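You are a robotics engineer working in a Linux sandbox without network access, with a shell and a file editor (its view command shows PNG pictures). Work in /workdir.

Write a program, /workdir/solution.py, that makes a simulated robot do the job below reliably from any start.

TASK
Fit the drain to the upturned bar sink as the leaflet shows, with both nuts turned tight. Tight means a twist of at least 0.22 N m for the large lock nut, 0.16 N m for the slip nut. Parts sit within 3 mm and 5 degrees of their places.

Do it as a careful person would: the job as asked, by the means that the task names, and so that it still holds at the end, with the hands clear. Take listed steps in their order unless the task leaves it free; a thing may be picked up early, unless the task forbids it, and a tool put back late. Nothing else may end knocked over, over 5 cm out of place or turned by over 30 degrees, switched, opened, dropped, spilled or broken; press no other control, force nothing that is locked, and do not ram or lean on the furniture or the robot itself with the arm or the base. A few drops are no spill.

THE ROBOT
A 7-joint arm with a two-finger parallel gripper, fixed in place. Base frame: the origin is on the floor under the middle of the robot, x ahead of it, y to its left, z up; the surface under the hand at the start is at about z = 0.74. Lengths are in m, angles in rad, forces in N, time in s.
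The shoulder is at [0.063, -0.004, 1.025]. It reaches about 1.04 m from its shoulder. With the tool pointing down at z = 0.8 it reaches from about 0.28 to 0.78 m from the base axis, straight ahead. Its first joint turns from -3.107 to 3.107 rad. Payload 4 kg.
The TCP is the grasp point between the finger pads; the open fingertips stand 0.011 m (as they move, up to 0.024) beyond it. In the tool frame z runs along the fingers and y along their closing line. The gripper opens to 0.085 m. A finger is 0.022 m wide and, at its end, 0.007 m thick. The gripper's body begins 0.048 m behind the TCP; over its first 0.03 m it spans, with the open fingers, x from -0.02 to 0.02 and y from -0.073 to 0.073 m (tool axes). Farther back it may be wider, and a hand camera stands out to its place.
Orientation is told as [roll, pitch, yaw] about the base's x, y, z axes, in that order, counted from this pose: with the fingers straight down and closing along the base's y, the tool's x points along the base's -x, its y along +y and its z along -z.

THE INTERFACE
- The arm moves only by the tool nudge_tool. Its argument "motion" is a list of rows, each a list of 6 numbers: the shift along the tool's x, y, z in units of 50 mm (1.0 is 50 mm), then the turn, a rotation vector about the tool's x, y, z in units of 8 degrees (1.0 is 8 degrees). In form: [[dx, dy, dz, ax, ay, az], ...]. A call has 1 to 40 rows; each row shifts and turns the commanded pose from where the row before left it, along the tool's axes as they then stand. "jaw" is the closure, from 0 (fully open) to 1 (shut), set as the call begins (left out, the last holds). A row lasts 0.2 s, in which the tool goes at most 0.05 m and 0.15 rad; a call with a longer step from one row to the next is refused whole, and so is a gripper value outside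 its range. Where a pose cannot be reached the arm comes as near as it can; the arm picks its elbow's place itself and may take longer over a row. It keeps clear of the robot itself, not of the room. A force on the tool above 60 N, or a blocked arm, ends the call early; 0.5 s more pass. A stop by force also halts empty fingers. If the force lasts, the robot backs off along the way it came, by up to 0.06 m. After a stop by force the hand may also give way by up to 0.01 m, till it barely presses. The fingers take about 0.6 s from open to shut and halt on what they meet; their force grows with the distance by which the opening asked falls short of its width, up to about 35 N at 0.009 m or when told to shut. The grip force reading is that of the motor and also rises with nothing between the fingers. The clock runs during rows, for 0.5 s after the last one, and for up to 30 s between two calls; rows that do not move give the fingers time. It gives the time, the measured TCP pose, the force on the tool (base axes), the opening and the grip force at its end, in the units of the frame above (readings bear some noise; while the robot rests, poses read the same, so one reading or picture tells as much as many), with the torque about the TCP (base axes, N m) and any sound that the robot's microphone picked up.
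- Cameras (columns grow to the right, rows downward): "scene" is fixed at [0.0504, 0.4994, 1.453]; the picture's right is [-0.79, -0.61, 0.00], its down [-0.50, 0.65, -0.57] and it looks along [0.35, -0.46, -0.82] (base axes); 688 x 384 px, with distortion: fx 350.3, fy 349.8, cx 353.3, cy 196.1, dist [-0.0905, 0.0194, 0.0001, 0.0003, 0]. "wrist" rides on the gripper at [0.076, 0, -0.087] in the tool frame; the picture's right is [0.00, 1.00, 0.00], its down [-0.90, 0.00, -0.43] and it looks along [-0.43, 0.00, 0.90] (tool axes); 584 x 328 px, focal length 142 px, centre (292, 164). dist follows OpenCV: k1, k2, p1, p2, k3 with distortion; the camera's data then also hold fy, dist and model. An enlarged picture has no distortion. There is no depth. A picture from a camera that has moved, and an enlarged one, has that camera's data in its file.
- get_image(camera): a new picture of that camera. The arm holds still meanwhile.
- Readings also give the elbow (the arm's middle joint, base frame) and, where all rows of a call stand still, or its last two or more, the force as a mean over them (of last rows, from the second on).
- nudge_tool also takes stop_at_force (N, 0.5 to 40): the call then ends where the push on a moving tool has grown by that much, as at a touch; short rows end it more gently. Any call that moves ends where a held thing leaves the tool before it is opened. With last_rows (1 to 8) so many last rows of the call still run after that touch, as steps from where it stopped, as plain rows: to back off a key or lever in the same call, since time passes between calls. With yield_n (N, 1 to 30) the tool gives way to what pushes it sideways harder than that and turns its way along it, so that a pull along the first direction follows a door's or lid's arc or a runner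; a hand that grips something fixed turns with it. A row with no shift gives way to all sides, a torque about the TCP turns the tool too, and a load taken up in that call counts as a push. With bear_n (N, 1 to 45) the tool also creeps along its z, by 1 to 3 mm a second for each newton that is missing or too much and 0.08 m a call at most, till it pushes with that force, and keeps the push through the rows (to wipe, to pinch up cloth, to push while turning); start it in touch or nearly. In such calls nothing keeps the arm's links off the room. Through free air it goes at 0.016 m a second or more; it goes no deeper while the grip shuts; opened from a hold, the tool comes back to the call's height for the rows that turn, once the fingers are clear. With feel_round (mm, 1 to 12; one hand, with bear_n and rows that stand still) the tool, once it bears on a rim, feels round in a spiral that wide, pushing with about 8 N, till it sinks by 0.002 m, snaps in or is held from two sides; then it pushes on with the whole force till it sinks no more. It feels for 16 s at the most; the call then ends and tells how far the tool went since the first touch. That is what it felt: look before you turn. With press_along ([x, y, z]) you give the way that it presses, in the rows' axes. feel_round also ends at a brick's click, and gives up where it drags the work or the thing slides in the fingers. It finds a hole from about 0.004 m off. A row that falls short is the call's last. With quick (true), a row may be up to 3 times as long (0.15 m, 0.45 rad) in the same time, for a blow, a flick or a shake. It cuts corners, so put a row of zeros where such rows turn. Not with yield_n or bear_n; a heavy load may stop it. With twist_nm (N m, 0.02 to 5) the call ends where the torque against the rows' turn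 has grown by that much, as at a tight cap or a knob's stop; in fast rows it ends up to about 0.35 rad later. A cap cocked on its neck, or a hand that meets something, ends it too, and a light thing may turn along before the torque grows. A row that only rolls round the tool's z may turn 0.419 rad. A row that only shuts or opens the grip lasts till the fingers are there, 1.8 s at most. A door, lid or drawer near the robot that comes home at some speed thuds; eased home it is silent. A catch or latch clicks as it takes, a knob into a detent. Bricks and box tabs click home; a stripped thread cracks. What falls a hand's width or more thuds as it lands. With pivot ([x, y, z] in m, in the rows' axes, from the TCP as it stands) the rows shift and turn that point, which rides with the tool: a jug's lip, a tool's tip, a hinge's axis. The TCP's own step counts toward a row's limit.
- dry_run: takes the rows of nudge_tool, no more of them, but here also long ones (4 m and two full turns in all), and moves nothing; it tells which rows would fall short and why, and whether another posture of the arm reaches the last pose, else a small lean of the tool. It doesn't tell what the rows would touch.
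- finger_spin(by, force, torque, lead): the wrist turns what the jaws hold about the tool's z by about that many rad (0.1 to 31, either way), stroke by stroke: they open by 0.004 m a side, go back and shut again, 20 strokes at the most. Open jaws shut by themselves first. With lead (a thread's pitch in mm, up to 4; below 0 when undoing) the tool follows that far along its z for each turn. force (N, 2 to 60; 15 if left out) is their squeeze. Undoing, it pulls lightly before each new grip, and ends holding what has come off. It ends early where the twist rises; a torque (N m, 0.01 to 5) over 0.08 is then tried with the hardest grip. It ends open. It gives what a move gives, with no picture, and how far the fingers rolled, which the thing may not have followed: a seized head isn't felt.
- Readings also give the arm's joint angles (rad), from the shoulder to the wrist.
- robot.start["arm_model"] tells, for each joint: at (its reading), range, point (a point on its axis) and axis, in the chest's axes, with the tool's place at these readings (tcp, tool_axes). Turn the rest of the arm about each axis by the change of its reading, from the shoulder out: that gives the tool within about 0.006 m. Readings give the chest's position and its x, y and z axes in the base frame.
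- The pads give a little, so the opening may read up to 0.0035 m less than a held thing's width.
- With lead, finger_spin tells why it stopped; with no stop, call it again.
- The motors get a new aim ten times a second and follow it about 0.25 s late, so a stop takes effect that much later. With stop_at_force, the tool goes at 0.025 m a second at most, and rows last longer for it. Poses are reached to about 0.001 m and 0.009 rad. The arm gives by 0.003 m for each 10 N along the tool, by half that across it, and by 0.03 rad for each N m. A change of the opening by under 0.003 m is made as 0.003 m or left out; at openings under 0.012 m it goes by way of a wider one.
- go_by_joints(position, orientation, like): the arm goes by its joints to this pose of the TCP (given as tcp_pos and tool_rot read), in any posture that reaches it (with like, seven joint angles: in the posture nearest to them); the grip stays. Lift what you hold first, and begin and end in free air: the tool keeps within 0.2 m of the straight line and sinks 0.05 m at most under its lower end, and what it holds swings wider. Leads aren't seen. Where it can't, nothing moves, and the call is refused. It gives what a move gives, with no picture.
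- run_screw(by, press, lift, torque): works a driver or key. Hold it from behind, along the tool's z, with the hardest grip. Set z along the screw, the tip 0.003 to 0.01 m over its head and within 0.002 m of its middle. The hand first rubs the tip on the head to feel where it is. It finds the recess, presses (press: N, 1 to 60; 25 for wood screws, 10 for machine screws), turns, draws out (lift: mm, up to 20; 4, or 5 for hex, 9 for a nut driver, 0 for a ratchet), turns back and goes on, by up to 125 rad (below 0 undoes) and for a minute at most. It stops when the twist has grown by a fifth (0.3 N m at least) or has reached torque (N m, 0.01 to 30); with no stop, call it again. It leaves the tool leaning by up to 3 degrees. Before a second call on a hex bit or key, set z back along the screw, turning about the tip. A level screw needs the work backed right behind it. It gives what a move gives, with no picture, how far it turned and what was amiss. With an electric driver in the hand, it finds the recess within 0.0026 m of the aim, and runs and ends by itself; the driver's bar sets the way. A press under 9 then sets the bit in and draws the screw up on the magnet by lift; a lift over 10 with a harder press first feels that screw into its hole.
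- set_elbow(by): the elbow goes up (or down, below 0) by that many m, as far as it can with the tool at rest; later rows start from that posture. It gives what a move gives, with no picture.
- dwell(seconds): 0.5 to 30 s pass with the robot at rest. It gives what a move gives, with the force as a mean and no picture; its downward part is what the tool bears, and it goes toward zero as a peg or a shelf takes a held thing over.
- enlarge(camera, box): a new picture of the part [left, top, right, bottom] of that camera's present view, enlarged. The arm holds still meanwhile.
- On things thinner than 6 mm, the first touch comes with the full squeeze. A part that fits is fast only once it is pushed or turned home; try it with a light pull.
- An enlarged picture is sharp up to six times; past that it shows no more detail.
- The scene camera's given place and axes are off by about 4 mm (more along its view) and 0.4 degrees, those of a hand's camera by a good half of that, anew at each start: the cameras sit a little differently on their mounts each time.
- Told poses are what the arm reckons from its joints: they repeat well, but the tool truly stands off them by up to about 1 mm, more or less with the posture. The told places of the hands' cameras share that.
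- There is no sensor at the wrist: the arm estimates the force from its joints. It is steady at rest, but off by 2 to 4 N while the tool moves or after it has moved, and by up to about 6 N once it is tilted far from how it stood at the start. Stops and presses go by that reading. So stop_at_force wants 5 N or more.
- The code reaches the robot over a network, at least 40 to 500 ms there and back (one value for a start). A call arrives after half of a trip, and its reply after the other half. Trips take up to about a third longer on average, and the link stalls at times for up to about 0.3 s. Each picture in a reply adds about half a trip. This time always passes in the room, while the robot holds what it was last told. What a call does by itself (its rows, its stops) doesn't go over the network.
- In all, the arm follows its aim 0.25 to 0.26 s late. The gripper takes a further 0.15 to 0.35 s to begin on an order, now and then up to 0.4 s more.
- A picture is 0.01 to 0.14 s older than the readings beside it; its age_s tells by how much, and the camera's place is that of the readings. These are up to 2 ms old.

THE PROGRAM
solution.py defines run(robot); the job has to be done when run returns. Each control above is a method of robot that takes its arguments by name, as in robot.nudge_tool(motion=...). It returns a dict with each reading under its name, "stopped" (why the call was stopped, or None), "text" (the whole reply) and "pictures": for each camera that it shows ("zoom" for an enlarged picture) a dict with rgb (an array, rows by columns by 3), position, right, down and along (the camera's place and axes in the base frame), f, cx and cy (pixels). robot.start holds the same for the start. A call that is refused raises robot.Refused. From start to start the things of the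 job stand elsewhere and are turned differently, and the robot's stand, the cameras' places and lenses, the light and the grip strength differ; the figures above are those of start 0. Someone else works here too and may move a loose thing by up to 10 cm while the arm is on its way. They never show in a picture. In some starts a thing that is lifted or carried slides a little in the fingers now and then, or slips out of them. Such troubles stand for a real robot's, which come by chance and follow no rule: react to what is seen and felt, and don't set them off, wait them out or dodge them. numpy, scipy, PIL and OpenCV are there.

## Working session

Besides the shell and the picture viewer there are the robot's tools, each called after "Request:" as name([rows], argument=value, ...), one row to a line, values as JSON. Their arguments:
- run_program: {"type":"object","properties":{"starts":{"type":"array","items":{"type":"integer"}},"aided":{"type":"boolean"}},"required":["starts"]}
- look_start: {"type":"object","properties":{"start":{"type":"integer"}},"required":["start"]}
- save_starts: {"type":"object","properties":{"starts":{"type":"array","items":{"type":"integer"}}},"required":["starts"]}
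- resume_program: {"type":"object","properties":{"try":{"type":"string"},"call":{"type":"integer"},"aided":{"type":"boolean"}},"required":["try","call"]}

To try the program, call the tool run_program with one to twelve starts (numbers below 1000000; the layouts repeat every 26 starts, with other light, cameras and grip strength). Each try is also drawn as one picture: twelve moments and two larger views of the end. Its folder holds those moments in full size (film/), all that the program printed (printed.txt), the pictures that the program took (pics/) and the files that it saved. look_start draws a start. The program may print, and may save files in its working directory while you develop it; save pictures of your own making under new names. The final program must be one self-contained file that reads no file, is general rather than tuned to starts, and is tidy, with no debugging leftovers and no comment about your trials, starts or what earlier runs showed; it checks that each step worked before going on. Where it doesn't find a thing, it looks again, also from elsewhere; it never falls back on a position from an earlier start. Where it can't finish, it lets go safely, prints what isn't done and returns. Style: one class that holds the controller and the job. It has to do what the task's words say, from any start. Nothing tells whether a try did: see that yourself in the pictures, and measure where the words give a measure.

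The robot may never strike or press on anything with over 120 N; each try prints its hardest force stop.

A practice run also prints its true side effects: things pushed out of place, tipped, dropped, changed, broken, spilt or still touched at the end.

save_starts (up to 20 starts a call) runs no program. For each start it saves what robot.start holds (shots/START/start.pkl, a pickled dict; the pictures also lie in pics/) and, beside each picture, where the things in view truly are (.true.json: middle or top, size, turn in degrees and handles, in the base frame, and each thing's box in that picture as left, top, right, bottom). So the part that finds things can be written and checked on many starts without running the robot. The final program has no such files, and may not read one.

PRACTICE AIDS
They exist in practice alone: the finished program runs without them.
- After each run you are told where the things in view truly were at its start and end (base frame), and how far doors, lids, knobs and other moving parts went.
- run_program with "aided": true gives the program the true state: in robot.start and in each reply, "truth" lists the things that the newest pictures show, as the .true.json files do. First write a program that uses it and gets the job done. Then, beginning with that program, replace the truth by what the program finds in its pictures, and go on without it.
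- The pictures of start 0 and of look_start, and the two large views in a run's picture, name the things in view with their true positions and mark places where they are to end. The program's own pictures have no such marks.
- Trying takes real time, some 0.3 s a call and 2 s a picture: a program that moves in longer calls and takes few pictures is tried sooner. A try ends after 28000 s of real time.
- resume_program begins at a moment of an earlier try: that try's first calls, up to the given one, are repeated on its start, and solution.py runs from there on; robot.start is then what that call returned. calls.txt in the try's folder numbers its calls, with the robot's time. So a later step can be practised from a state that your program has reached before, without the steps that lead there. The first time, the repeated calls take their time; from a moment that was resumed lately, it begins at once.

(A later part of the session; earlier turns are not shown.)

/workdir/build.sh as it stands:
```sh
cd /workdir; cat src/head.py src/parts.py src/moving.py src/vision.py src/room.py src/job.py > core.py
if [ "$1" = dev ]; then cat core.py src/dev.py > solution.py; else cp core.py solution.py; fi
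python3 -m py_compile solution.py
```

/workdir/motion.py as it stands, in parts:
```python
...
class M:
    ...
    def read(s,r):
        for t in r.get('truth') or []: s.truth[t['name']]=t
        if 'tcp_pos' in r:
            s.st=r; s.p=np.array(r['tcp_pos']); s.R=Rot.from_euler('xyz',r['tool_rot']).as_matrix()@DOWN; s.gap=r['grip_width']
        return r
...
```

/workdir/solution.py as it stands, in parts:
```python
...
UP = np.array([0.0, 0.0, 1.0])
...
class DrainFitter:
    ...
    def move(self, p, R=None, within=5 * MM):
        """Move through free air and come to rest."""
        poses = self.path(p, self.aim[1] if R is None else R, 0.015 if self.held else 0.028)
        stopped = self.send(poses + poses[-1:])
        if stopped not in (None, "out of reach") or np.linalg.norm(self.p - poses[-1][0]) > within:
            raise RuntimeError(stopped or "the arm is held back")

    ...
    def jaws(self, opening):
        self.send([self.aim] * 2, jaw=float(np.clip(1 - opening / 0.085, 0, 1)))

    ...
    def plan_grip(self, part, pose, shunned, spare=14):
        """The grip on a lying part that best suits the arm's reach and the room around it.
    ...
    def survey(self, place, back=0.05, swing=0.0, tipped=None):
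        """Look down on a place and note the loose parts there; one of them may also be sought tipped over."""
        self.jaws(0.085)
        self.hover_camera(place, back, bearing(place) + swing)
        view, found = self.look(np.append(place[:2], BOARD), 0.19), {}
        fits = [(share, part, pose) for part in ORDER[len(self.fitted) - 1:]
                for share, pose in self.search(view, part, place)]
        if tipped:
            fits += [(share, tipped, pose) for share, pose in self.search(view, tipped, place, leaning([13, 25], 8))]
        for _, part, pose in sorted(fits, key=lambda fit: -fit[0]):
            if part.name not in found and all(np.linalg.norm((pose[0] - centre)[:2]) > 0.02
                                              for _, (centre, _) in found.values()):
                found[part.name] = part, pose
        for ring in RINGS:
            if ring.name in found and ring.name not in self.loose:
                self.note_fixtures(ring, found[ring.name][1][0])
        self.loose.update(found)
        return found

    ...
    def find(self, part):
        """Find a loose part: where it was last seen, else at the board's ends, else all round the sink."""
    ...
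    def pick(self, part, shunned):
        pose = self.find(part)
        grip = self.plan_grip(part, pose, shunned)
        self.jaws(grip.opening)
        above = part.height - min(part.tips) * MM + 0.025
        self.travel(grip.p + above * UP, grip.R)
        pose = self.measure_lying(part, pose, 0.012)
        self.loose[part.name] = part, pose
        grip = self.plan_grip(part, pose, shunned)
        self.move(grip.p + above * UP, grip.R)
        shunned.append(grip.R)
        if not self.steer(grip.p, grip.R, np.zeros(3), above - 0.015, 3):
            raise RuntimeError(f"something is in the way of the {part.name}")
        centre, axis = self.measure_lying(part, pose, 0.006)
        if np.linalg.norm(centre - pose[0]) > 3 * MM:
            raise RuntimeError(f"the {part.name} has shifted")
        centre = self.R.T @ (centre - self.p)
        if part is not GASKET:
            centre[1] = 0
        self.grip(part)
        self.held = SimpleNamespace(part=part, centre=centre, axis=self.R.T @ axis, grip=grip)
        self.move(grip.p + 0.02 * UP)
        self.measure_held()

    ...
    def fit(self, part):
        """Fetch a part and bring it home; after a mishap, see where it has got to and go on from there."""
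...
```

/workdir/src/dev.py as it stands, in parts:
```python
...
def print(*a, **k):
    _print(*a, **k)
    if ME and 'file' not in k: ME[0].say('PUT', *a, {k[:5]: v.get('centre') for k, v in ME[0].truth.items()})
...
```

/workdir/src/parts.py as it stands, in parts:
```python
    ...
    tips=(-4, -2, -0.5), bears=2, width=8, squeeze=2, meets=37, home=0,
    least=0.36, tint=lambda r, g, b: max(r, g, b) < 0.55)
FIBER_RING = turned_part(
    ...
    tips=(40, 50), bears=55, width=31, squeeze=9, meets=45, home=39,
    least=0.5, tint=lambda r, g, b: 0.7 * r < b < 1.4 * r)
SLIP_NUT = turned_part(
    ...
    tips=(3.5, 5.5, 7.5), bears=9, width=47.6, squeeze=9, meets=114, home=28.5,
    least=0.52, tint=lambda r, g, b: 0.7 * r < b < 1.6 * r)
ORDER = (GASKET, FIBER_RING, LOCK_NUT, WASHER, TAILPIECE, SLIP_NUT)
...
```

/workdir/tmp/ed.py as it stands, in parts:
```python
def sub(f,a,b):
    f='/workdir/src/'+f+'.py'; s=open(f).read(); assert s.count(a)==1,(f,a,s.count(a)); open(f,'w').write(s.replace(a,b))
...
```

View /workdir/tmp/a.png

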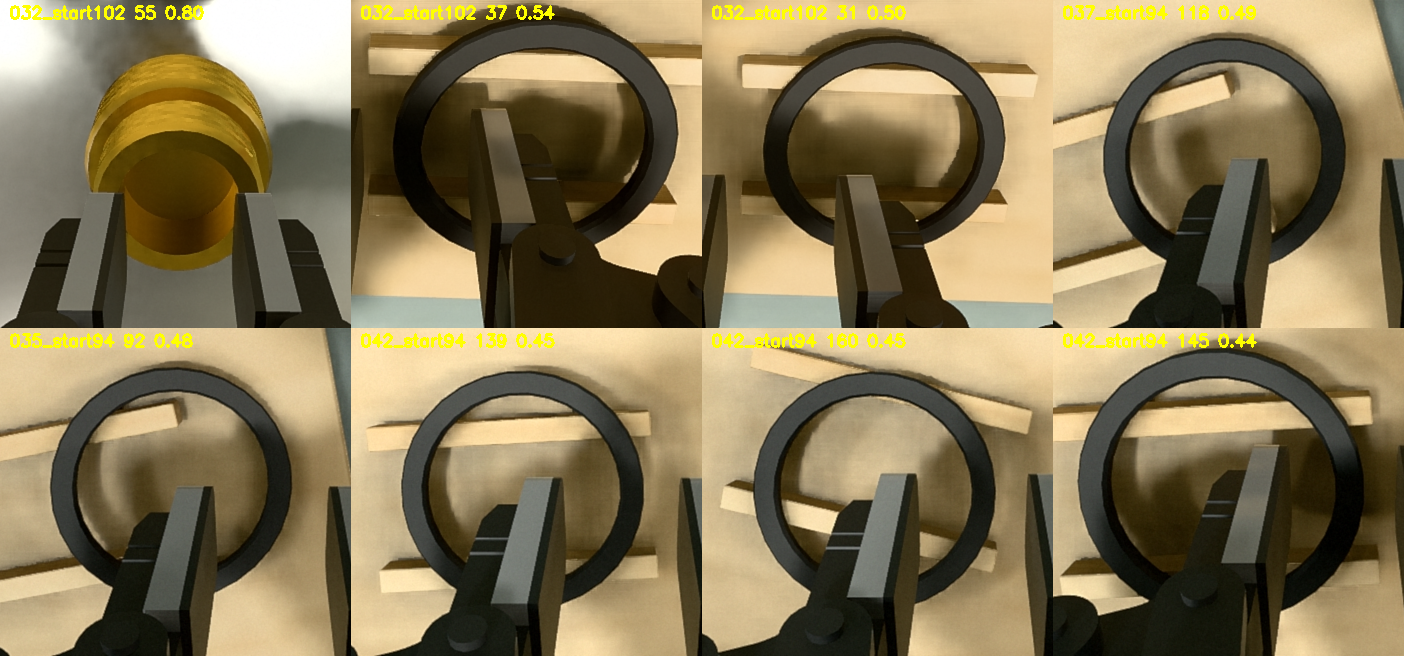

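```bash
cd /workdir && cat tmp/ed.py && cat > tmp/e13.py <<'EOF'
from ed import *
sub('src/parts.py','tint=lambda r, g, b: max(r, g, b) < 0.55)','tint=lambda r, g, b: max(r, g, b) < 0.7 and r - b < 0.4)')
sub('src/parts.py','least=0.5, tint=lambda r, g, b: 0.7 * r < b < 1.4 * r)','least=0.5, tint=lambda r, g, b: 0.45 * r < b < 2.2 * r)')
sub('src/parts.py','least=0.52, tint=lambda r, g, b: 0.7 * r < b < 1.6 * r)','least=0.52, tint=lambda r, g, b: 0.45 * r < b < 2.2 * r)')
EOF
(cd tmp && PYTHONPATH=/workdir:/workdir/tmp true); cd /workdir && PYTHONPATH=/workdir/tmp:/workdir python3 tmp/surv.py > tmp/surv_old.txt; cat tmp/surv_old.txt; PYTHONPATH=/workdir/tmp python3 tmp/e13.py && ./build.sh && grep -n "tint=" src/parts.py && PYTHONPATH=/workdir/tmp:/workdir python3 tmp/surv.py
```

```text
def sub(f,a,b):
    f='/workdir/src/'+f+'.py'; s=open(f).read(); assert s.count(a)==1,(f,a,s.count(a)); open(f,'w').write(s.replace(a,b))
def method(f,name,new):
    import re
    f='/workdir/src/'+f+'.py'; s=open(f).read(); m=re.search(r'(    @staticmethod\n)?    def %s\(.*?\n\n(?=    def |    @|    #|\n|\Z)'%name,s,re.S); assert m,name
    open(f,'w').write(s[:m.start()]+(new.strip('\n')+'\n\n' if new else '')+s[m.end():])Traceback (most recent call last):
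  File "/workdir/tmp/surv.py", line 1, in <module>
    from off import *
  File "/workdir/tmp/off.py", line 2, in <module>
    from core import *
  File "/workdir/core.py", line 8, in <module>
    import cv2
ModuleNotFoundError: No module named 'cv2'
Traceback (most recent call last):
  File "/workdir/tmp/e13.py", line 2, in <module>
    sub('src/parts.py','tint=lambda r, g, b: max(r, g, b) < 0.55)','tint=lambda r, g, b: max(r, g, b) < 0.7 and r - b < 0.4)')
    ~~~^^^^^^^^^^^^^^^^^^^^^^^^^^^^^^^^^^^^^^^^^^^^^^^^^^^^^^^^^^^^^^^^^^^^^^^^^^^^^^^^^^^^^^^^^^^^^^^^^^^^^^^^^^^^^^^^^^^^^^^
  File "/workdir/tmp/ed.py", line 2, in sub
    f='/workdir/src/'+f+'.py'; s=open(f).read(); assert s.count(a)==1,(f,a,s.count(a)); open(f,'w').write(s.replace(a,b))
                                 ~~~~^^^
FileNotFoundError: [Errno 2] No such file or directory: '/workdir/src/src/parts.py.py'
```

```bash
cd /workdir && sed -i "s#'src/parts.py'#'parts'#" tmp/e13.py && echo OLD && python3 tmp/surv.py; python3 tmp/e13.py && ./build.sh && grep -n "tint=" src/parts.py && echo NEW && python3 tmp/surv.py
```

```text
OLD
('collared washer', 'true') 24 [(0.53, '83', 19), (0.56, '63', 19), (0.57, '53', 21), (0.57, '68', 22), (0.59, '54', 19), (0.6, '90', 18)]
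('fiber ring', 'none') 3 [(0.19, '84', 22), (0.15, '98', 22), (0.15, '84', 22)]
('fiber ring', 'true') 24 [(0.76, '83', 22), (0.77, '56', 21), (0.77, '61', 22), (0.77, '63', 22), (0.78, '85', 21), (0.79, '53', 18)]
('lock nut', 'none') 82 [(0.3, '85', 18), (0.26, '102', 18), (0.26, '60', 19), (0.25, '98', 22), (0.25, '96', 18), (0.25, '90', 18)]
('lock nut', 'other') 156 [(0.65, '92', 18), (0.65, '66', 18), (0.64, '91', 19), (0.64, '53', 18), (0.59, '102', 21), (0.53, '60', 19)]
('lock nut', 'true') 24 [(0.73, '54', 22), (0.74, '61', 22), (0.74, '68', 19), (0.75, '96', 18), (0.77, '62', 21), (0.77, '83', 22)]
('rubber gasket', 'true') 24 [(0.68, '54', 22), (0.68, '68', 19), (0.69, '62', 21), (0.69, '83', 22), (0.69, '96', 18), (0.7, '102', 21)]
('slip nut', 'none') 97 [(0.38, '66', 21), (0.38, '56', 18), (0.37, '90', 18), (0.37, '67', 22), (0.37, '63', 19), (0.36, '85', 18)]
('slip nut', 'other') 76 [(0.56, '98', 19), (0.55, '96', 18), (0.53, '85', 21), (0.52, '90', 21), (0.51, '101', 19), (0.5, '83', 22)]
('slip nut', 'true') 24 [(0.36, '85', 18), (0.43, '92', 21), (0.45, '66', 21), (0.54, '56', 18), (0.62, '84', 22), (0.71, '96', 21)]
('tailpiece', 'none') 88 [(0.44, '98', 22), (0.4, '61', 19), (0.38, '99', 18), (0.36, '90', 18), (0.36, '62', 18), (0.34, '81', 18)]
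('tailpiece', 'other') 60 [(0.45, '92', 21), (0.45, '102', 18), (0.39, '67', 22), (0.38, '99', 18), (0.38, '91', 22), (0.37, '81', 18)]
('tailpiece', 'true') 24 [(0.63, '83', 19), (0.66, '63', 19), (0.66, '101', 22), (0.66, '92', 21), (0.67, '54', 19), (0.68, '85', 18)]
34:    least=0.36, tint=lambda r, g, b: max(r, g, b) < 0.7 and r - b < 0.4)
38:    least=0.45, tint=lambda r, g, b: r > 1.55 * g)
42:    least=0.52, tint=lambda r, g, b: 0.4 < r < 1.55 * g and b < 0.97 * g)
47:    least=0.45, tint=lambda r, g, b: b > 1.2 * r)
51:    least=0.5, tint=lambda r, g, b: 0.45 * r < b < 2.2 * r)
55:    least=0.52, tint=lambda r, g, b: 0.45 * r < b < 2.2 * r)
NEW
('collared washer', 'true') 24 [(0.53, '83', 19), (0.56, '63', 19), (0.57, '53', 21), (0.57, '68', 22), (0.59, '54', 19), (0.6, '90', 18)]
('fiber ring', 'none') 3 [(0.19, '84', 22), (0.15, '98', 22), (0.15, '84', 22)]
('fiber ring', 'true') 24 [(0.76, '83', 22), (0.77, '56', 21), (0.77, '61', 22), (0.77, '63', 22), (0.78, '85', 21), (0.79, '53', 18)]
('lock nut', 'none') 82 [(0.3, '85', 18), (0.26, '102', 18), (0.26, '60', 19), (0.25, '98', 22), (0.25, '96', 18), (0.25, '90', 18)]
('lock nut', 'other') 156 [(0.65, '92', 18), (0.65, '66', 18), (0.64, '91', 19), (0.64, '53', 18), (0.59, '102', 21), (0.53, '60', 19)]
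('lock nut', 'true') 24 [(0.73, '54', 22), (0.74, '61', 22), (0.74, '68', 19), (0.75, '96', 18), (0.77, '62', 21), (0.77, '83', 22)]
('rubber gasket', 'true') 24 [(0.68, '54', 22), (0.68, '68', 19), (0.69, '62', 21), (0.69, '83', 22), (0.69, '96', 18), (0.7, '102', 21)]
('slip nut', 'none') 124 [(0.38, '66', 21), (0.38, '56', 18), (0.37, '90', 18), (0.37, '67', 22), (0.37, '63', 19), (0.36, '85', 18)]
('slip nut', 'other') 176 [(0.66, '96', 18), (0.6, '91', 19), (0.59, '83', 22), (0.58, '62', 21), (0.57, '63', 22), (0.57, '56', 21)]
('slip nut', 'true') 24 [(0.36, '85', 18), (0.43, '92', 21), (0.45, '66', 21), (0.54, '56', 18), (0.62, '84', 22), (0.71, '96', 21)]
('tailpiece', 'none') 122 [(0.44, '98', 22), (0.4, '61', 19), (0.38, '99', 18), (0.36, '90', 18), (0.36, '62', 18), (0.34, '81', 18)]
('tailpiece', 'other') 169 [(0.45, '92', 21), (0.45, '102', 18), (0.43, '68', 19), (0.41, '61', 22), (0.4, '68', 19), (0.4, '60', 22)]
('tailpiece', 'true') 24 [(0.63, '83', 19), (0.66, '63', 19), (0.66, '101', 22), (0.66, '92', 21), (0.67, '54', 19), (0.68, '85', 18)]
```

```bash
cd /workdir && cat > tmp/e14.py <<'EOF'
from ed import *
sub('job','sorted(fits, key=lambda fit: -fit[0])','sorted(fits, key=lambda fit: fit[1].least - fit[0])')
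sub('job','''        pose = self.find(part)
        grip = self.plan_grip(part, pose, shunned)
        self.jaws(grip.opening)
''','''        """Find a part and lift it, from another side than in the earlier attempts, whose tool axes are shunned."""
        pose = self.find(part)
        grip = self.plan_grip(part, pose, shunned)
        shunned.append(grip.R)
        self.jaws(grip.opening)
''')
sub('job','''        grip = self.plan_grip(part, pose, shunned)
        self.move(grip.p + above * UP, grip.R)
        shunned.append(grip.R)
''','''        grip = self.plan_grip(part, pose, shunned[:-1])
        shunned[-1] = grip.R
        self.move(grip.p + above * UP, grip.R)
''')
EOF
python3 tmp/e14.py && ./build.sh dev && python3 -c "import ast;ast.parse(open('solution.py').read());print('ok')"
cat tmp/sum.sh; cat tmp/plan.py | head -30
```

```text
ok
cd /workdir; for d in runs/$1_*; do echo "## $d"; grep -E 'PUT|BAD|TWIST|TINT|TEXT|STOP|moved [2-9]|moved [1-9][0-9]' $d/log.txt | grep -v 'PUT BACK None\|the torque grew' | sed 's/; the commanded pose[^[]*/ /; s/ on the tool changed by as much as was asked//; s/ {.*//; s/TWIST \(True\|False\) .* \([^ ]* [^ ]*\)$/TWIST \1 .. \2/' | cut -c1-150; done
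from off import *
import re
L={};cur=None
for line in open('/workdir/tmp/layouts.txt'):
    if line[0]!=' ': cur=L.setdefault(int(line.split()[0]),{})
    else:
        m=re.match(r'\s+(.*?) \[(.*?)\] \[.*?\] (\S+)',line); cur[m[1]]=np.array(eval(m[2])),float(m[3])
for n,t in L.items():
    g,f=t['rubber gasket'][0],t['fiber ring'][0]; ang=np.radians(t['fiber ring'][1]); axes=turn(ang*UP)
    mid=(f+0.215*axes[:,0])*[1,1,0]
    if 'upturned bar sink' in t: assert np.linalg.norm((mid-t['upturned bar sink'][0])[:2])<.003,(n,mid)
    o=DrainFitter.__new__(DrainFitter); o.middle,o.board_axes=mid,axes; o.fixtures=[]; o.fitted=[]
    for out in np.vstack([axes.T[:2],-axes.T[:2]]): o.fixtures.append((mid+0.132*out+(BOARD+5*MM)*UP,np.cross(UP,out),7*MM,0.052))
    o.loose={p.name:(p,(np.append(t[TN[p.name]][0][:2],BOARD+p.height/2+(RAIL if p in ORDER[:2] else 0)),UP)) for p in ORDER}
    o.note_fixtures(GASKET,g); o.note_fixtures(FIBER_RING,f); out=[]
    for p in ORDER:
        pose=o.loose[p.name][1]
        if n==14 and p is SLIP_NUT: pose=(np.array([.631,-.6,.757]),turn([np.radians(22),0,0])@UP)
        o.R=attitude(bearing(pose[0]),CAMERA_PLUMB); o.p=pose[0]-.05*unit(pose[0]*[1,1,0])
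        try:
            gr=o.plan_grip(p,pose,[]); tips=(gr.p+gr.R[:,2]*o.tip(p.width*MM)-pose[0])@pose[1]+p.height/2
            out.append('%4.1f/%2d/%4.1f%s'%(wrap(heading_of(gr.R)-bearing(pose[0])),np.degrees(gr.lean)+.5,tips*1e3,'*' if gr.opening<(p.width+10)*MM else ' '))
        except RuntimeError: out.append('   NONE      ')
        del o.loose[p.name]
    print('%2d'%n,' '.join(out))
```

Request:
run_program(starts=[121,122,123,124,125,126,127,128,129,130,131,132])

```text
start 121: the program ran to its end; ended at 725 s after 333 calls; force stops 0; side effects: none; picture: runs/044_start121/film.png
truly, at the start (base frame, m): rubber gasket middle [0.565, 0.065, 0.764], turned -90.0 degrees; fiber ring middle [0.655, 0.065, 0.763], turned -90.0 degrees; collared washer middle [0.569, -0.342, 0.761], turned -63.0 degrees; flanged tailpiece middle [0.791, -0.32, 0.791], turned 173.0 degrees; large lock nut middle [0.745, 0.065, 0.76], turned -90.0 degrees; slip nut middle [0.58, -0.413, 0.761], turned -34.0 degrees
truly, at the end (base frame, m): rubber gasket middle [0.655, -0.151, 0.856], turned -107.0 degrees; fiber ring middle [0.655, -0.15, 0.859], turned 169.0 degrees; flanged tailpiece middle [0.655, -0.15, 0.93], turned 179.0 degrees; large lock nut middle [0.655, -0.15, 0.866], turned -129.0 degrees; slip nut middle [0.655, -0.15, 0.89], turned -7.0 degrees; upturned bar sink middle [0.655, -0.15, 0.822], turned -91.0 degrees; sink drain board middle [0.655, -0.15, 0.752], turned -90.0 degrees; leaflet middle [0.93, -0.119, 0.873], turned -88.0 degrees
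The drain is fitted and both nuts are tight.

start 122: the program ran to its end; ended at 587 s after 292 calls; force stops 0; side effects: none; picture: runs/044_start122/film.png
truly, at the start (base frame, m): rubber gasket middle [0.735, -0.115, 0.764], turned 90.0 degrees; fiber ring middle [0.645, -0.115, 0.763], turned 90.0 degrees; collared washer middle [0.673, 0.321, 0.761], turned -83.0 degrees; flanged tailpiece middle [0.562, 0.282, 0.791], turned -91.0 degrees; large lock nut middle [0.555, -0.115, 0.76], turned 90.0 degrees; slip nut middle [0.535, 0.388, 0.761], turned 38.0 degrees; leaflet middle [0.375, 0.026, 0.873], turned 91.0 degrees; upturned bar sink middle [0.645, 0.1, 0.822], turned 90.0 degrees; sink drain board middle [0.645, 0.1, 0.752], turned 90.0 degrees
truly, at the end (base frame, m): rubber gasket middle [0.645, 0.1, 0.856], turned 101.0 degrees; fiber ring middle [0.645, 0.1, 0.859], turned -178.0 degrees; flanged tailpiece middle [0.644, 0.101, 0.93], turned -117.0 degrees; large lock nut middle [0.645, 0.1, 0.866], turned 107.0 degrees; slip nut middle [0.535, 0.388, 0.761], turned 38.0 degrees; upturned bar sink middle [0.645, 0.1, 0.822], turned 89.0 degrees; leaflet middle [0.375, 0.026, 0.873], turned 91.0 degrees; scrap tray middle [0.65, 0.545, 0.753], turned 90.0 degrees; sink drain board middle [0.645, 0.1, 0.752], turned 90.0 degrees
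Trouble with the slip nut: the hand cannot get at the slip nut.
Trouble with the slip nut: the hand cannot get at the slip nut.
Trouble with the slip nut: the hand cannot get at the slip nut.
Trouble with the slip nut: the hand cannot get at the slip nut.
Trouble with the slip nut: the hand cannot get at the slip nut.
Trouble with the slip nut: the hand cannot get at the slip nut.
Trouble with the slip nut: the hand cannot get at the slip nut.
Trouble with the slip nut: the hand cannot get at the slip nut.
Stopped: the slip nut could not be fitted. Not done: slip nut

start 123: the program ran to its end; ended at 662 s after 332 calls; force stops 0; side effects: none; picture: runs/044_start123/film.png
truly, at the start (base frame, m): rubber gasket middle [0.515, 0.165, 0.764], turned -90.0 degrees; fiber ring middle [0.605, 0.165, 0.763], turned -90.0 degrees; collared washer middle [0.648, -0.329, 0.761], turned 180.0 degrees; flanged tailpiece middle [0.628, -0.245, 0.791], turned 32.0 degrees; large lock nut middle [0.728, 0.167, 0.76], turned 63.0 degrees; slip nut middle [0.52, -0.336, 0.761], turned -107.0 degrees
truly, at the end (base frame, m): fiber ring middle [0.605, -0.05, 0.859], turned 171.0 degrees; flanged tailpiece middle [0.605, -0.05, 0.93], turned 40.0 degrees; large lock nut middle [0.605, -0.05, 0.866], turned 1.0 degrees; slip nut middle [0.605, -0.05, 0.89], turned -79.0 degrees; upturned bar sink middle [0.605, -0.05, 0.822], turned -91.0 degrees; sink drain board middle [0.605, -0.05, 0.752], turned -90.0 degrees; leaflet middle [0.882, -0.09, 0.873], turned -90.0 degrees
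The drain is fitted and both nuts are tight.

start 124: the program ran to its end; ended at 917 s after 507 calls; force stops 0; side effects: none; picture: runs/044_start124/film.png
truly, at the start (base frame, m): rubber gasket middle [0.515, 0.015, 0.764], turned -90.0 degrees; fiber ring middle [0.605, 0.015, 0.763], turned -90.0 degrees; collared washer middle [0.517, -0.485, 0.761], turned 120.0 degrees; flanged tailpiece middle [0.725, -0.417, 0.791], turned -111.0 degrees; large lock nut middle [0.72, 0.014, 0.76], turned -139.0 degrees; slip nut middle [0.634, -0.438, 0.761], turned 149.0 degrees; upturned bar sink middle [0.605, -0.2, 0.822], turned -90.0 degrees; sink drain board middle [0.605, -0.2, 0.752], turned -90.0 degrees
truly, at the end (base frame, m): rubber gasket middle [0.605, -0.2, 0.856], turned -111.0 degrees; fiber ring middle [0.605, -0.201, 0.859], turned 161.0 degrees; flanged tailpiece middle [0.605, -0.2, 0.93], turned -69.0 degrees; large lock nut middle [0.605, -0.2, 0.866], turned 146.0 degrees; slip nut middle [0.605, -0.2, 0.89], turned 143.0 degrees; upturned bar sink middle [0.605, -0.2, 0.822], turned -91.0 degrees; sink drain board middle [0.605, -0.2, 0.752], turned -90.0 degrees; leaflet middle [0.88, -0.2, 0.873], turned -90.0 degrees
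The drain is fitted and both nuts are tight.

start 125: the program ran to its end; ended at 975 s after 476 calls; force stops 0; side effects: none; picture: runs/044_start125/film.png
truly, at the start (base frame, m): rubber gasket middle [0.515, 0.065, 0.764], turned -90.0 degrees; fiber ring middle [0.605, 0.065, 0.763], turned -90.0 degrees; collared washer middle [0.525, -0.328, 0.761], turned -123.0 degrees; flanged tailpiece middle [0.695, -0.365, 0.791], turned -90.0 degrees; large lock nut middle [0.697, 0.027, 0.76], turned 23.0 degrees; slip nut middle [0.59, -0.408, 0.761], turned 83.0 degrees; upturned bar sink middle [0.605, -0.15, 0.822], turned -90.0 degrees
truly, at the end (base frame, m): rubber gasket middle [0.604, -0.15, 0.856], turned -110.0 degrees; fiber ring middle [0.604, -0.15, 0.859], turned 167.0 degrees; flanged tailpiece middle [0.604, -0.15, 0.93], turned -75.0 degrees; large lock nut middle [0.604, -0.15, 0.866], turned -36.0 degrees; slip nut middle [0.604, -0.15, 0.89], turned 106.0 degrees; upturned bar sink middle [0.604, -0.15, 0.822], turned -91.0 degrees; sink drain board middle [0.604, -0.15, 0.752], turned -90.0 degrees; leaflet middle [0.872, -0.144, 0.873], turned -89.0 degrees
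The drain is fitted and both nuts are tight.

start 126: the program ran to its end; ended at 923 s after 353 calls; force stops 0; side effects: drain fiber on the floor; picture: runs/044_start126/film.png
truly, at the start (base frame, m): rubber gasket middle [0.515, 0.015, 0.764], turned -90.0 degrees; fiber ring middle [0.605, 0.015, 0.763], turned -90.0 degrees; collared washer middle [0.511, -0.482, 0.761], turned 100.0 degrees; flanged tailpiece middle [0.732, -0.399, 0.791], turned 75.0 degrees; large lock nut middle [0.695, 0.015, 0.76], turned -90.0 degrees; slip nut middle [0.601, -0.455, 0.761], turned 26.0 degrees
truly, at the end (base frame, m): rubber gasket middle [0.606, -0.2, 0.856], turned -113.0 degrees; collared washer middle [0.511, -0.482, 0.761], turned 100.0 degrees; flanged tailpiece middle [0.732, -0.399, 0.791], turned 75.0 degrees; large lock nut middle [0.695, 0.015, 0.76], turned -90.0 degrees; slip nut middle [0.601, -0.455, 0.761], turned 26.0 degrees; upturned bar sink middle [0.606, -0.2, 0.822], turned -90.0 degrees; sink drain board middle [0.605, -0.2, 0.752], turned -90.0 degrees; leaflet middle [0.877, -0.136, 0.873], turned -92.0 degrees
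The fiber ring is not in its place.
Trouble with the fiber ring: the fiber ring was not found.
Trouble with the fiber ring: the fiber ring was not found.
Trouble with the fiber ring: the fiber ring was not found.
Trouble with the fiber ring: the fiber ring was not found.
Trouble with the fiber ring: the fiber ring was not found.
Trouble with the fiber ring: the fiber ring was not found.
Trouble with the fiber ring: the fiber ring was not found.
Stopped: the fiber ring could not be fitted. Not done: fiber ring, lock nut, collared washer, tailpiece, slip nut

start 127: the program ran to its end; ended at 709 s after 350 calls; force stops 0; side effects: none; picture: runs/044_start127/film.png
truly, at the start (base frame, m): rubber gasket middle [0.515, -0.085, 0.764], turned -90.0 degrees; fiber ring middle [0.605, -0.085, 0.763], turned -90.0 degrees; collared washer middle [0.485, -0.469, 0.761], turned 107.0 degrees; flanged tailpiece middle [0.618, -0.47, 0.791], turned 151.0 degrees; large lock nut middle [0.695, -0.085, 0.76], turned -90.0 degrees; slip nut middle [0.604, -0.553, 0.761], turned -164.0 degrees
truly, at the end (base frame, m): rubber gasket middle [0.606, -0.3, 0.856], turned -125.0 degrees; fiber ring middle [0.605, -0.3, 0.859], turned -38.0 degrees; flanged tailpiece middle [0.605, -0.3, 0.93], turned -169.0 degrees; large lock nut middle [0.605, -0.3, 0.866], turned -108.0 degrees; slip nut middle [0.605, -0.3, 0.89], turned -147.0 degrees; upturned bar sink middle [0.605, -0.3, 0.822], turned -91.0 degrees; sink drain board middle [0.605, -0.3, 0.752], turned -90.0 degrees; leaflet middle [0.874, -0.269, 0.873], turned -91.0 degrees
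The drain is fitted and both nuts are tight.

start 128: the program ran to its end; ended at 670 s after 334 calls; force stops 0; side effects: none; picture: runs/044_start128/film.png
truly, at the start (base frame, m): rubber gasket middle [0.515, 0.015, 0.764], turned -90.0 degrees; fiber ring middle [0.605, 0.015, 0.763], turned -90.0 degrees; collared washer middle [0.528, -0.425, 0.761], turned 87.0 degrees; flanged tailpiece middle [0.72, -0.362, 0.791], turned -117.0 degrees; large lock nut middle [0.682, 0.001, 0.76], turned -172.0 degrees; slip nut middle [0.616, -0.483, 0.761], turned -77.0 degrees
truly, at the end (base frame, m): rubber gasket middle [0.604, -0.2, 0.856], turned -111.0 degrees; fiber ring middle [0.605, -0.2, 0.859], turned 162.0 degrees; flanged tailpiece middle [0.605, -0.2, 0.93], turned -103.0 degrees; large lock nut middle [0.605, -0.2, 0.866], turned 162.0 degrees; slip nut middle [0.605, -0.2, 0.89], turned -58.0 degrees; upturned bar sink middle [0.605, -0.2, 0.822], turned -91.0 degrees; sink drain board middle [0.605, -0.2, 0.752], turned -90.0 degrees; leaflet middle [0.881, -0.204, 0.873], turned -89.0 degrees
The drain is fitted and both nuts are tight.

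start 129: the program ran to its end; ended at 768 s after 380 calls; force stops 0; side effects: none; picture: runs/044_start129/film.png
truly, at the start (base frame, m): rubber gasket middle [0.515, 0.265, 0.764], turned -90.0 degrees; fiber ring middle [0.605, 0.265, 0.763], turned -90.0 degrees; collared washer middle [0.519, -0.114, 0.761], turned 3.0 degrees; flanged tailpiece middle [0.663, -0.118, 0.791], turned -92.0 degrees; large lock nut middle [0.708, 0.237, 0.76], turned 102.0 degrees; slip nut middle [0.59, -0.187, 0.761], turned 35.0 degrees; upturned bar sink middle [0.605, 0.05, 0.822], turned -90.0 degrees; scrap tray middle [0.6, -0.395, 0.753], turned -90.0 degrees
truly, at the end (base frame, m): fiber ring middle [0.606, 0.05, 0.859], turned -175.0 degrees; flanged tailpiece middle [0.606, 0.05, 0.93], turned -44.0 degrees; large lock nut middle [0.605, 0.049, 0.866], turned 63.0 degrees; slip nut middle [0.605, 0.049, 0.89], turned 67.0 degrees; upturned bar sink middle [0.605, 0.049, 0.822], turned -91.0 degrees; sink drain board middle [0.605, 0.049, 0.752], turned -90.0 degrees; leaflet middle [0.88, 0.076, 0.873], turned -92.0 degrees
Trouble with the collared washer: the collared washer is no longer where it was.
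The drain is fitted and both nuts are tight.

start 130: the program ran to its end; ended at 766 s after 378 calls; force stops 0; side effects: none; picture: runs/044_start130/film.png
truly, at the start (base frame, m): rubber gasket middle [0.685, -0.165, 0.764], turned 90.0 degrees; fiber ring middle [0.595, -0.165, 0.763], turned 90.0 degrees; collared washer middle [0.7, 0.213, 0.761], turned -73.0 degrees; flanged tailpiece middle [0.505, 0.265, 0.791], turned 90.0 degrees; large lock nut middle [0.507, -0.129, 0.76], turned 68.0 degrees; slip nut middle [0.672, 0.289, 0.761], turned -45.0 degrees; leaflet middle [0.323, 0.038, 0.873], turned 90.0 degrees
truly, at the end (base frame, m): rubber gasket middle [0.595, 0.05, 0.856], turned 95.0 degrees; fiber ring middle [0.595, 0.05, 0.859], turned 173.0 degrees; flanged tailpiece middle [0.595, 0.05, 0.93], turned 64.0 degrees; large lock nut middle [0.595, 0.05, 0.866], turned 119.0 degrees; slip nut middle [0.595, 0.05, 0.89], turned -68.0 degrees; upturned bar sink middle [0.595, 0.05, 0.822], turned 89.0 degrees; sink drain board middle [0.595, 0.05, 0.752], turned 90.0 degrees; leaflet middle [0.323, 0.038, 0.873], turned 90.0 degrees
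Trouble with the collared washer: stopped in row 12: the held thing left the tool; the commanded pose is now the measured one.
The drain is fitted and both nuts are tight.

start 131: the program ran to its end; ended at 743 s after 321 calls; force stops 0; side effects: none; picture: runs/044_start131/film.png
truly, at the start (base frame, m): rubber gasket middle [0.515, -0.035, 0.764], turned -90.0 degrees; fiber ring middle [0.605, -0.035, 0.763], turned -90.0 degrees; collared washer middle [0.518, -0.525, 0.761], turned 12.0 degrees; flanged tailpiece middle [0.748, -0.431, 0.791], turned 14.0 degrees; large lock nut middle [0.723, -0.057, 0.76], turned -29.0 degrees; slip nut middle [0.622, -0.526, 0.761], turned 36.0 degrees
truly, at the end (base frame, m): rubber gasket middle [0.605, -0.251, 0.856], turned -116.0 degrees; fiber ring middle [0.605, -0.251, 0.859], turned 156.0 degrees; flanged tailpiece middle [0.605, -0.25, 0.93], turned 16.0 degrees; large lock nut middle [0.605, -0.25, 0.866], turned -18.0 degrees; slip nut middle [0.605, -0.25, 0.89], turned 50.0 degrees; upturned bar sink middle [0.605, -0.25, 0.822], turned -91.0 degrees; sink drain board middle [0.605, -0.25, 0.752], turned -90.0 degrees; leaflet middle [0.88, -0.25, 0.873], turned -90.0 degrees
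The drain is fitted and both nuts are tight.

start 132: the program ran to its end; ended at 677 s after 342 calls; force stops 0; side effects: none; picture: runs/044_start132/film.png
truly, at the start (base frame, m): rubber gasket middle [0.735, -0.115, 0.764], turned 90.0 degrees; fiber ring middle [0.645, -0.115, 0.763], turned 90.0 degrees; collared washer middle [0.532, 0.374, 0.761], turned -94.0 degrees; flanged tailpiece middle [0.555, 0.315, 0.791], turned 90.0 degrees; large lock nut middle [0.53, -0.093, 0.76], turned 131.0 degrees; slip nut middle [0.643, 0.271, 0.761], turned 49.0 degrees; leaflet middle [0.371, 0.078, 0.873], turned 89.0 degrees; upturned bar sink middle [0.645, 0.1, 0.822], turned 90.0 degrees
truly, at the end (base frame, m): rubber gasket middle [0.646, 0.099, 0.856], turned 97.0 degrees; fiber ring middle [0.646, 0.1, 0.859], turned -170.0 degrees; flanged tailpiece middle [0.645, 0.1, 0.93], turned 69.0 degrees; large lock nut middle [0.646, 0.099, 0.866], turned 138.0 degrees; slip nut middle [0.646, 0.099, 0.89], turned -12.0 degrees; upturned bar sink middle [0.646, 0.099, 0.822], turned 89.0 degrees; sink drain board middle [0.645, 0.1, 0.752], turned 90.0 degrees; leaflet middle [0.371, 0.078, 0.873], turned 89.0 degrees
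The drain is fitted and both nuts are tight.
```

```bash
cd /workdir
sh tmp/sum.sh 044 | cut -c1-170 | head -150
```

```text
## runs/044_start121
124   247   STOP stopped in row 13: the force [0.6555, -0.1498, 0.8881] [1.7, 1.4, 1.2] [-0.13, 0.0, 0.06] 0.0564
164   374   TWIST True .. 0.98/49/56.4 1.17/46/56.4
326   713   TWIST True .. 0.59/23/46.3 0.75/25/46.3
331   721 PUT The drain is fitted and both nuts are tight.
## runs/044_start122
 44   107   held [0.6, 25.4, 9.3] [0.4, 0.2] gap 7.6 moved 9.0
125   247   STOP stopped in row 13: the force [0.6451, 0.1007, 0.8879] [1.4, -0.3, 2.9] [0.08, 0.29, 0.29] 0.0561
163   365   TWIST True .. 0.62/30/56.5 0.71/28/56.5
250   508 PUT Trouble with the slip nut: the hand cannot get at the slip nut.
256   519 PUT Trouble with the slip nut: the hand cannot get at the slip nut.
262   530 PUT Trouble with the slip nut: the hand cannot get at the slip nut.
268   542 PUT Trouble with the slip nut: the hand cannot get at the slip nut.
274   553 PUT Trouble with the slip nut: the hand cannot get at the slip nut.
280   564 PUT Trouble with the slip nut: the hand cannot get at the slip nut.
286   576 PUT Trouble with the slip nut: the hand cannot get at the slip nut.
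292   587 PUT Trouble with the slip nut: the hand cannot get at the slip nut.
292   587 PUT Stopped: the slip nut could not be fitted. Not done: slip nut
## runs/044_start123
136   245   STOP stopped in row 12: the force [0.6052, -0.0505, 0.8883] [0.5, 0.4, 0.4] [0.23, 0.13, 0.11] 0.056
174   357   TWIST True .. 0.62/31/56.0 0.95/37/56.4
325   652   TWIST True .. 0.65/26/46.4 0.75/32/46.7
330   659 PUT The drain is fitted and both nuts are tight.
## runs/044_start124
136   264   STOP stopped in row 12: the force [0.6049, -0.1992, 0.8881] [1.2, 1.6, 1.2] [-0.32, 0.17, -0.06] 0.0576
172   384   TWIST True 0.67/22/56.0 0.87/30/56.4
319   632   TWIST False .. 0.03/4/46.8 0.00/2/46.8
346   667   TWIST False .. 0.12/2/48.0 0.02/4/48.0
373   704   TWIST False .. -0.06/7/47.6 0.07/7/47.6
400   740   TWIST False .. 0.06/1/47.2 0.08/0/47.2
427   775   TWIST False .. 0.11/0/47.6 0.08/-1/47.6
454   812   TWIST False .. -0.13/0/47.6 -0.12/2/47.6
481   849   TWIST False .. -0.12/7/48.0 -0.12/5/48.0
500   906   TWIST True .. 0.60/22/47.2 0.56/30/47.6
505   913 PUT The drain is fitted and both nuts are tight.
## runs/044_start125
124   274   STOP stopped in row 13: the force [0.6044, -0.1502, 0.887] [-0.1, 0.3, 0.4] [0.09, 0.06, 0.01] 0.0564
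162   400   TWIST True .. 0.80/26/56.1 0.83/29/56.4
191   458   held [-0.3, 0.5, 15.7] [-0.5, -0.7] gap 35.7 moved 3.6
309   681   TWIST False .. 0.13/3/47.7 0.02/6/47.7
336   725   TWIST False .. 0.22/1/47.1 0.11/0/47.1
363   770   TWIST False .. 0.03/4/46.5 0.21/5/46.5
390   815   TWIST False .. 0.15/-1/47.1 0.11/-4/47.1
418   864   TWIST False .. 0.11/2/46.8 0.07/3/46.8
449   928   TWIST False .. -0.02/5/48.0 0.16/5/48.0
469   962   TWIST True .. 0.65/24/46.5 0.65/26/46.8
474   970 PUT The drain is fitted and both nuts are tight.
## runs/044_start126
105   208   NO TINT fiber ring
107   212   NO TINT fiber ring
107   212 PUT The fiber ring is not in its place.
113   224   NO TINT fiber ring
115   228   NO TINT fiber ring
143   320 PUT Trouble with the fiber ring: the fiber ring was not found.
148   336   NO TINT fiber ring
150   339   NO TINT fiber ring
178   424 PUT Trouble with the fiber ring: the fiber ring was not found.
183   439   NO TINT fiber ring
185   443   NO TINT fiber ring
213   522 PUT Trouble with the fiber ring: the fiber ring was not found.
218   537   NO TINT fiber ring
220   541   NO TINT fiber ring
248   622 PUT Trouble with the fiber ring: the fiber ring was not found.
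253   637   NO TINT fiber ring
255   641   NO TINT fiber ring
283   723 PUT Trouble with the fiber ring: the fiber ring was not found.
288   738   NO TINT fiber ring
290   742   NO TINT fiber ring
310   800   TEXT heard: thud, thud
318   823 PUT Trouble with the fiber ring: the fiber ring was not found.
323   838   NO TINT fiber ring
325   842   NO TINT fiber ring
353   923 PUT Trouble with the fiber ring: the fiber ring was not found.
353   923 PUT Stopped: the fiber ring could not be fitted. Not done: fiber ring, lock nut, collared washer, tailpiece, slip nut
## runs/044_start127
135   248   STOP stopped in row 13: the force [0.6051, -0.3007, 0.8878] [-0.5, 0.1, 0.4] [-0.09, -0.01, 0.12] 0.0564
174   374   TWIST True .. 0.71/38/56.4 0.49/37/56.4
343   699   TWIST True .. 0.65/19/46.8 0.58/18/47.2
348   706 PUT The drain is fitted and both nuts are tight.
## runs/044_start128
137   244   STOP stopped in row 12: the force [0.6066, -0.2006, 0.8879] [-0.2, -0.1, 1.6] [-0.03, -0.1, -0.01] 0.0573
176   364   TWIST True .. 0.64/28/56.1 0.71/35/56.4
327   660   TWIST True .. 0.59/28/46.5 0.59/27/46.8
332   667 PUT The drain is fitted and both nuts are tight.
## runs/044_start129
136   260   STOP stopped in row 12: the force [0.6044, 0.0493, 0.8874] [-1.6, 0.1, -0.2] [0.02, -0.39, 0.0] 0.0576
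188   393   TWIST True .. 1.06/43/56.4 0.83/42/56.4
205   423   loc collared washer BAD 0.13 [534.8, -114.4, 767.5] d [14.3, 0.9, 6.5] slant 12.5
205   423 PUT Trouble with the collared washer: the collared washer is no longer where it was.
363   726   TWIST False .. 0.09/1/47.6 0.09/1/47.6
373   756   TWIST True 0.46/20/46.7 0.62/27/46.7
378   764 PUT The drain is fitted and both nuts are tight.
## runs/044_start130
 44   100   held [1.1, 25.0, 13.4] [0.1, 0.3] gap 7.8 moved 5.7
125   227   STOP stopped in row 12: the force [0.594, 0.0499, 0.887] [-2.3, -0.2, 1.0] [0.04, -0.43, 0.32] 0.0581
161   338   TWIST True 0.69/24/57.7 0.83/29/57.7
189   385   STOP stopped in row 12: the held thing left the tool [0.5505, 0.0886, 0.9374] [0.2, -1.0, 0.6] [0.25, 0.09, 0.13] 0.0252
189   385 PUT Trouble with the collared washer: stopped in row 12: the held thing left the tool 
197   397   loc collared washer BAD 0.33 [595.5, 50.6, 891.5] d [1.3, 0.6, -0.5] slant 0.6
199   400   loc collared washer BAD 0.25 [593.8, 51.3, 889.4] d [-0.4, 1.3, -2.6] slant 3.4
361   738   TWIST False .. 0.45/6/48.1 0.51/5/48.1
371   755   TWIST True .. 0.47/19/48.1 0.46/19/48.1
376   763 PUT The drain is fitted and both nuts are tight.
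## runs/044_start131
125   265   STOP stopped in row 13: the force [0.6044, -0.2505, 0.8876] [0.7, -2.4, 2.5] [0.33, 0.02, 0.0] 0.056
163   390   TWIST True .. 0.64/40/56.0 0.96/35/56.4
266   583   held [-2.4, 0.2, 19.9] [17.7, -0.1] gap 46.4 moved 3.4
314   731   TWIST True .. 0.76/32/47.1 0.81/32/47.7
319   739 PUT The drain is fitted and both nuts are tight.
## runs/044_start132
162   346   TWIST True .. 0.58/37/56.1 1.06/46/56.5
321   621   TWIST False .. 0.40/0/48.1 0.48/-1/48.1
335   666   TWIST True 0.60/19/47.3 0.62/20/47.3
340   674 PUT The drain is fitted and both nuts are tight.
```

```bash
cd /workdir && echo 122; grep -n "survey\|mount\|grip " runs/044_start122/log.txt | cut -c1-200 | head -40; echo 126; sed -n '/===== fiber/,$p' runs/044_start126/log.txt | cut -c1-200 | head -60
```

```text
122
7: 15    42 mount [-1.5, 1.0, -0.3, -1.0, -0.8, -0.5] drain [644.5, 100.8, 872.5] board -89.4
9: 19    50 survey {'tailp': [561.0, 283.0, 792.0], 'colla': [672.0, 323.0, 761.0], 'slip ': [534.0, 389.0, 762.0]}
11: 22    59 survey {'fiber': [645.0, -114.0, 763.0], 'rubbe': [735.0, -114.0, 764.0], 'lock ': [555.0, -114.0, 760.0]}
14: 28    72 survey {'rubbe': [735.0, -114.0, 764.0], 'fiber': [645.0, -114.0, 763.0], 'lock ': [555.0, -114.0, 760.0]}
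15: 28    72 grip rubber gasket [734.2, -88.3, 782.2] open 22 swing 0.2 lean 0
20: 32    84 grip rubber gasket [734.0, -89.1, 782.5] open 22 swing 0.2 lean 0
37: 64   137 survey {'fiber': [645.0, -114.0, 763.0], 'lock ': [555.0, -114.0, 760.0]}
38: 64   137 grip fiber ring [645.3, -113.6, 775.0] open 73 swing -1.3 lean 0
41: 68   150 grip fiber ring [644.8, -114.7, 774.8] open 73 swing -1.3 lean 0
58:100   202 survey {'lock ': [555.0, -114.0, 760.0]}
59:100   202 grip lock nut [555.1, -113.8, 775.8] open 71 swing 0.0 lean 0
62:104   211 grip lock nut [554.7, -114.6, 775.9] open 71 swing 0.0 lean 0
105:159   360   STOP stopped in row 13: the torque grew by the amount asked; the commanded pose is now the measured one [0.645, 0.1006, 0.8819] [2.5, -1.6, 1.5] [0.24, 1.17, -0.22] 0.0561
113:176   386 survey {'tailp': [561.0, 283.0, 792.0], 'colla': [672.0, 323.0, 761.0], 'slip ': [534.0, 389.0, 762.0]}
114:176   386 grip collared washer [672.3, 322.5, 780.3] open 51 swing 0.0 lean 0
119:180   395 grip collared washer [672.4, 321.8, 780.5] open 51 swing 0.0 lean 0
137:213   447 survey {'tailp': [561.0, 284.0, 792.0], 'slip ': [535.0, 394.0, 747.0]}
138:213   447 grip tailpiece [561.3, 283.6, 817.2] open 45 swing 0.1 lean 0
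141:217   454 grip tailpiece [561.3, 282.9, 817.5] open 45 swing 0.1 lean 0
159:250   508 survey {'slip ': [536.0, 391.0, 747.0]}
162:256   519 survey {'slip ': [536.0, 391.0, 747.0]}
165:262   530 survey {'slip ': [536.0, 391.0, 747.0]}
168:268   542 survey {'slip ': [536.0, 391.0, 747.0]}
171:274   553 survey {'slip ': [535.0, 391.0, 747.0]}
174:280   564 survey {'slip ': [536.0, 391.0, 747.0]}
177:286   576 survey {'slip ': [535.0, 391.0, 747.0]}
180:292   587 survey {'slip ': [536.0, 391.0, 748.0]}
126
 56   114 ===== fiber ring
 57   117   jaws 34 -> 34.0 Mz 0.04
 62   126   jaws 85 -> 85.2 Mz 0.00
 64   129 survey {'fiber': [607.0, 16.0, 763.0], 'lock ': [697.0, 16.0, 760.0]}
 64   129 grip fiber ring [606.9, 15.6, 775.0] open 73 swing 1.5 lean 0
 65   135   jaws 73 -> 73.2 Mz 0.13
 68   142   loc fiber ring OK  0.83 [606.1, 16.0, 763.3] d [-0.8, 0.3, 0.3] slant 0.2
 68   142 grip fiber ring [606.1, 16.0, 775.3] open 73 swing 1.5 lean 0
 73   151   steer err [-0.54, -0.58, -0.41] F [-0.7, -0.8, -0.5]
 74   151   loc fiber ring OK  0.81 [606.0, 15.6, 763.0] d [-0.2, -0.4, -0.3] slant 0.2
 75   158   jaws 56 -> 58.8 Mz 0.11
 77   159   loc fiber ring OK  0.78 [606.1, 16.1, 783.3] d [0.1, -0.2, -0.7] slant 0.5
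 77   159   held [0.1, 0.1, 12.5] [0.4, -0.3] gap 58.8 moved 0.7
 80   168   loc fiber ring OK  0.80 [571.0, -150.0, 912.8] d [0.0, 0.6, 0.4] slant 0.2
 80   168   held [-0.1, -0.4, 12.1] [0.2, -0.4] gap 58.3 moved 0.7
 82   170   loc drain OK  0.84 [606.4, -200.0, 873.2] d [0.6, -0.0, 0.4] slant 0.0
 84   172   loc fiber ring OK  0.79 [605.9, -200.1, 904.6] d [-0.3, -0.1, 0.1] slant 0.3
 84   172   held [-0.3, -0.2, 12.0] [0.1, -0.3] gap 58.3 moved 0.3
 88   177   steer err [0.03, 0.6, -0.34] F [-0.6, -1.7, -1.2]
 89   180   feel False off [-0.17, -0.52, 0.35] F [0.3, -1.3, 0.4]
 90   181   jaws 73 -> 72.7 Mz 0.04
 93   183   loc fiber ring OK  0.89 [606.4, -199.6, 869.9] d [0.6, 0.4, 10.9] slant 15.7
 94   186   jaws 41 -> 40.8 Mz -0.10
 98   194   steer err [0.11, -0.17, -0.84] F [-0.2, -0.8, -0.3]
 99   196   feel False off [0.43, 0.42, 1.7] F [-0.6, -1.0, 2.3]
100   198   jaws 49 -> 49.2 Mz 0.00
101   201   feel False off [-0.47, 0.12, -0.18] F [0.1, -0.8, -0.1]
102   203   jaws 70 -> 69.1 Mz -0.02
105   208   loc fiber ring OK  0.81 [607.8, -199.7, 856.9] d [2.0, 0.3, -2.1] slant 5.6
105   208   NO TINT fiber ring
107   212   loc fiber ring OK  0.85 [607.7, -199.3, 856.2] d [1.9, 0.7, -2.8] slant 3.8
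107   212   NO TINT fiber ring
107   212 PUT The fiber ring is not in its place. {}
113   224   loc fiber ring OK  0.80 [607.5, -199.7, 856.5] d [1.7, 0.4, -2.5] slant 3.8
113   224   NO TINT fiber ring
115   228   loc fiber ring OK  0.82 [607.7, -199.3, 856.6] d [1.9, 0.8, -2.4] slant 3.7
115   228   NO TINT fiber ring
116   230   jaws 85 -> 85.2 Mz -0.04
119   235 survey {'lock ': [697.0, 16.0, 760.0]}
120   239   jaws 85 -> 85.2 Mz -0.03
122   241 survey {'lock ': [697.0, 16.0, 760.0]}
123   250   jaws 85 -> 85.2 Mz 0.06
125   251 survey {'lock ': [697.0, 16.0, 760.0]}
126   260   jaws 85 -> 85.2 Mz -0.02
128   264 survey {'slip ': [603.0, -456.0, 762.0], 'tailp': [734.0, -399.0, 792.0], 'colla': [512.0, -483.0, 761.0]}
129   273   jaws 85 -> 85.2 Mz 0.00
131   277 survey {'lock ': [697.0, 16.0, 760.0]}
132   286   jaws 85 -> 85.2 Mz 0.07
134   287 survey {'lock ': [697.0, 16.0, 760.0]}
135   295   jaws 85 -> 85.2 Mz -0.01
137   299 survey {'slip ': [603.0, -456.0, 762.0], 'tailp': [734.0, -399.0, 792.0], 'colla': [513.0, -483.0, 761.0]}
138   307   jaws 85 -> 85.2 Mz 0.04
140   310 survey {}
141   318   jaws 85 -> 85.2 Mz 0.06
143   320 survey {'slip ': [605.0, -202.0, 861.0]}
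143   320 PUT Trouble with the fiber ring: the fiber ring was not found. {}
148   336   loc fiber ring OK  0.80 [607.7, -199.6, 856.9] d [1.9, 0.5, -2.1] slant 4.7
148   336   NO TINT fiber ring
150   339   loc fiber ring OK  0.85 [607.6, -199.3, 856.4] d [1.8, 0.7, -2.6] slant 3.3
150   339   NO TINT fiber ring
```

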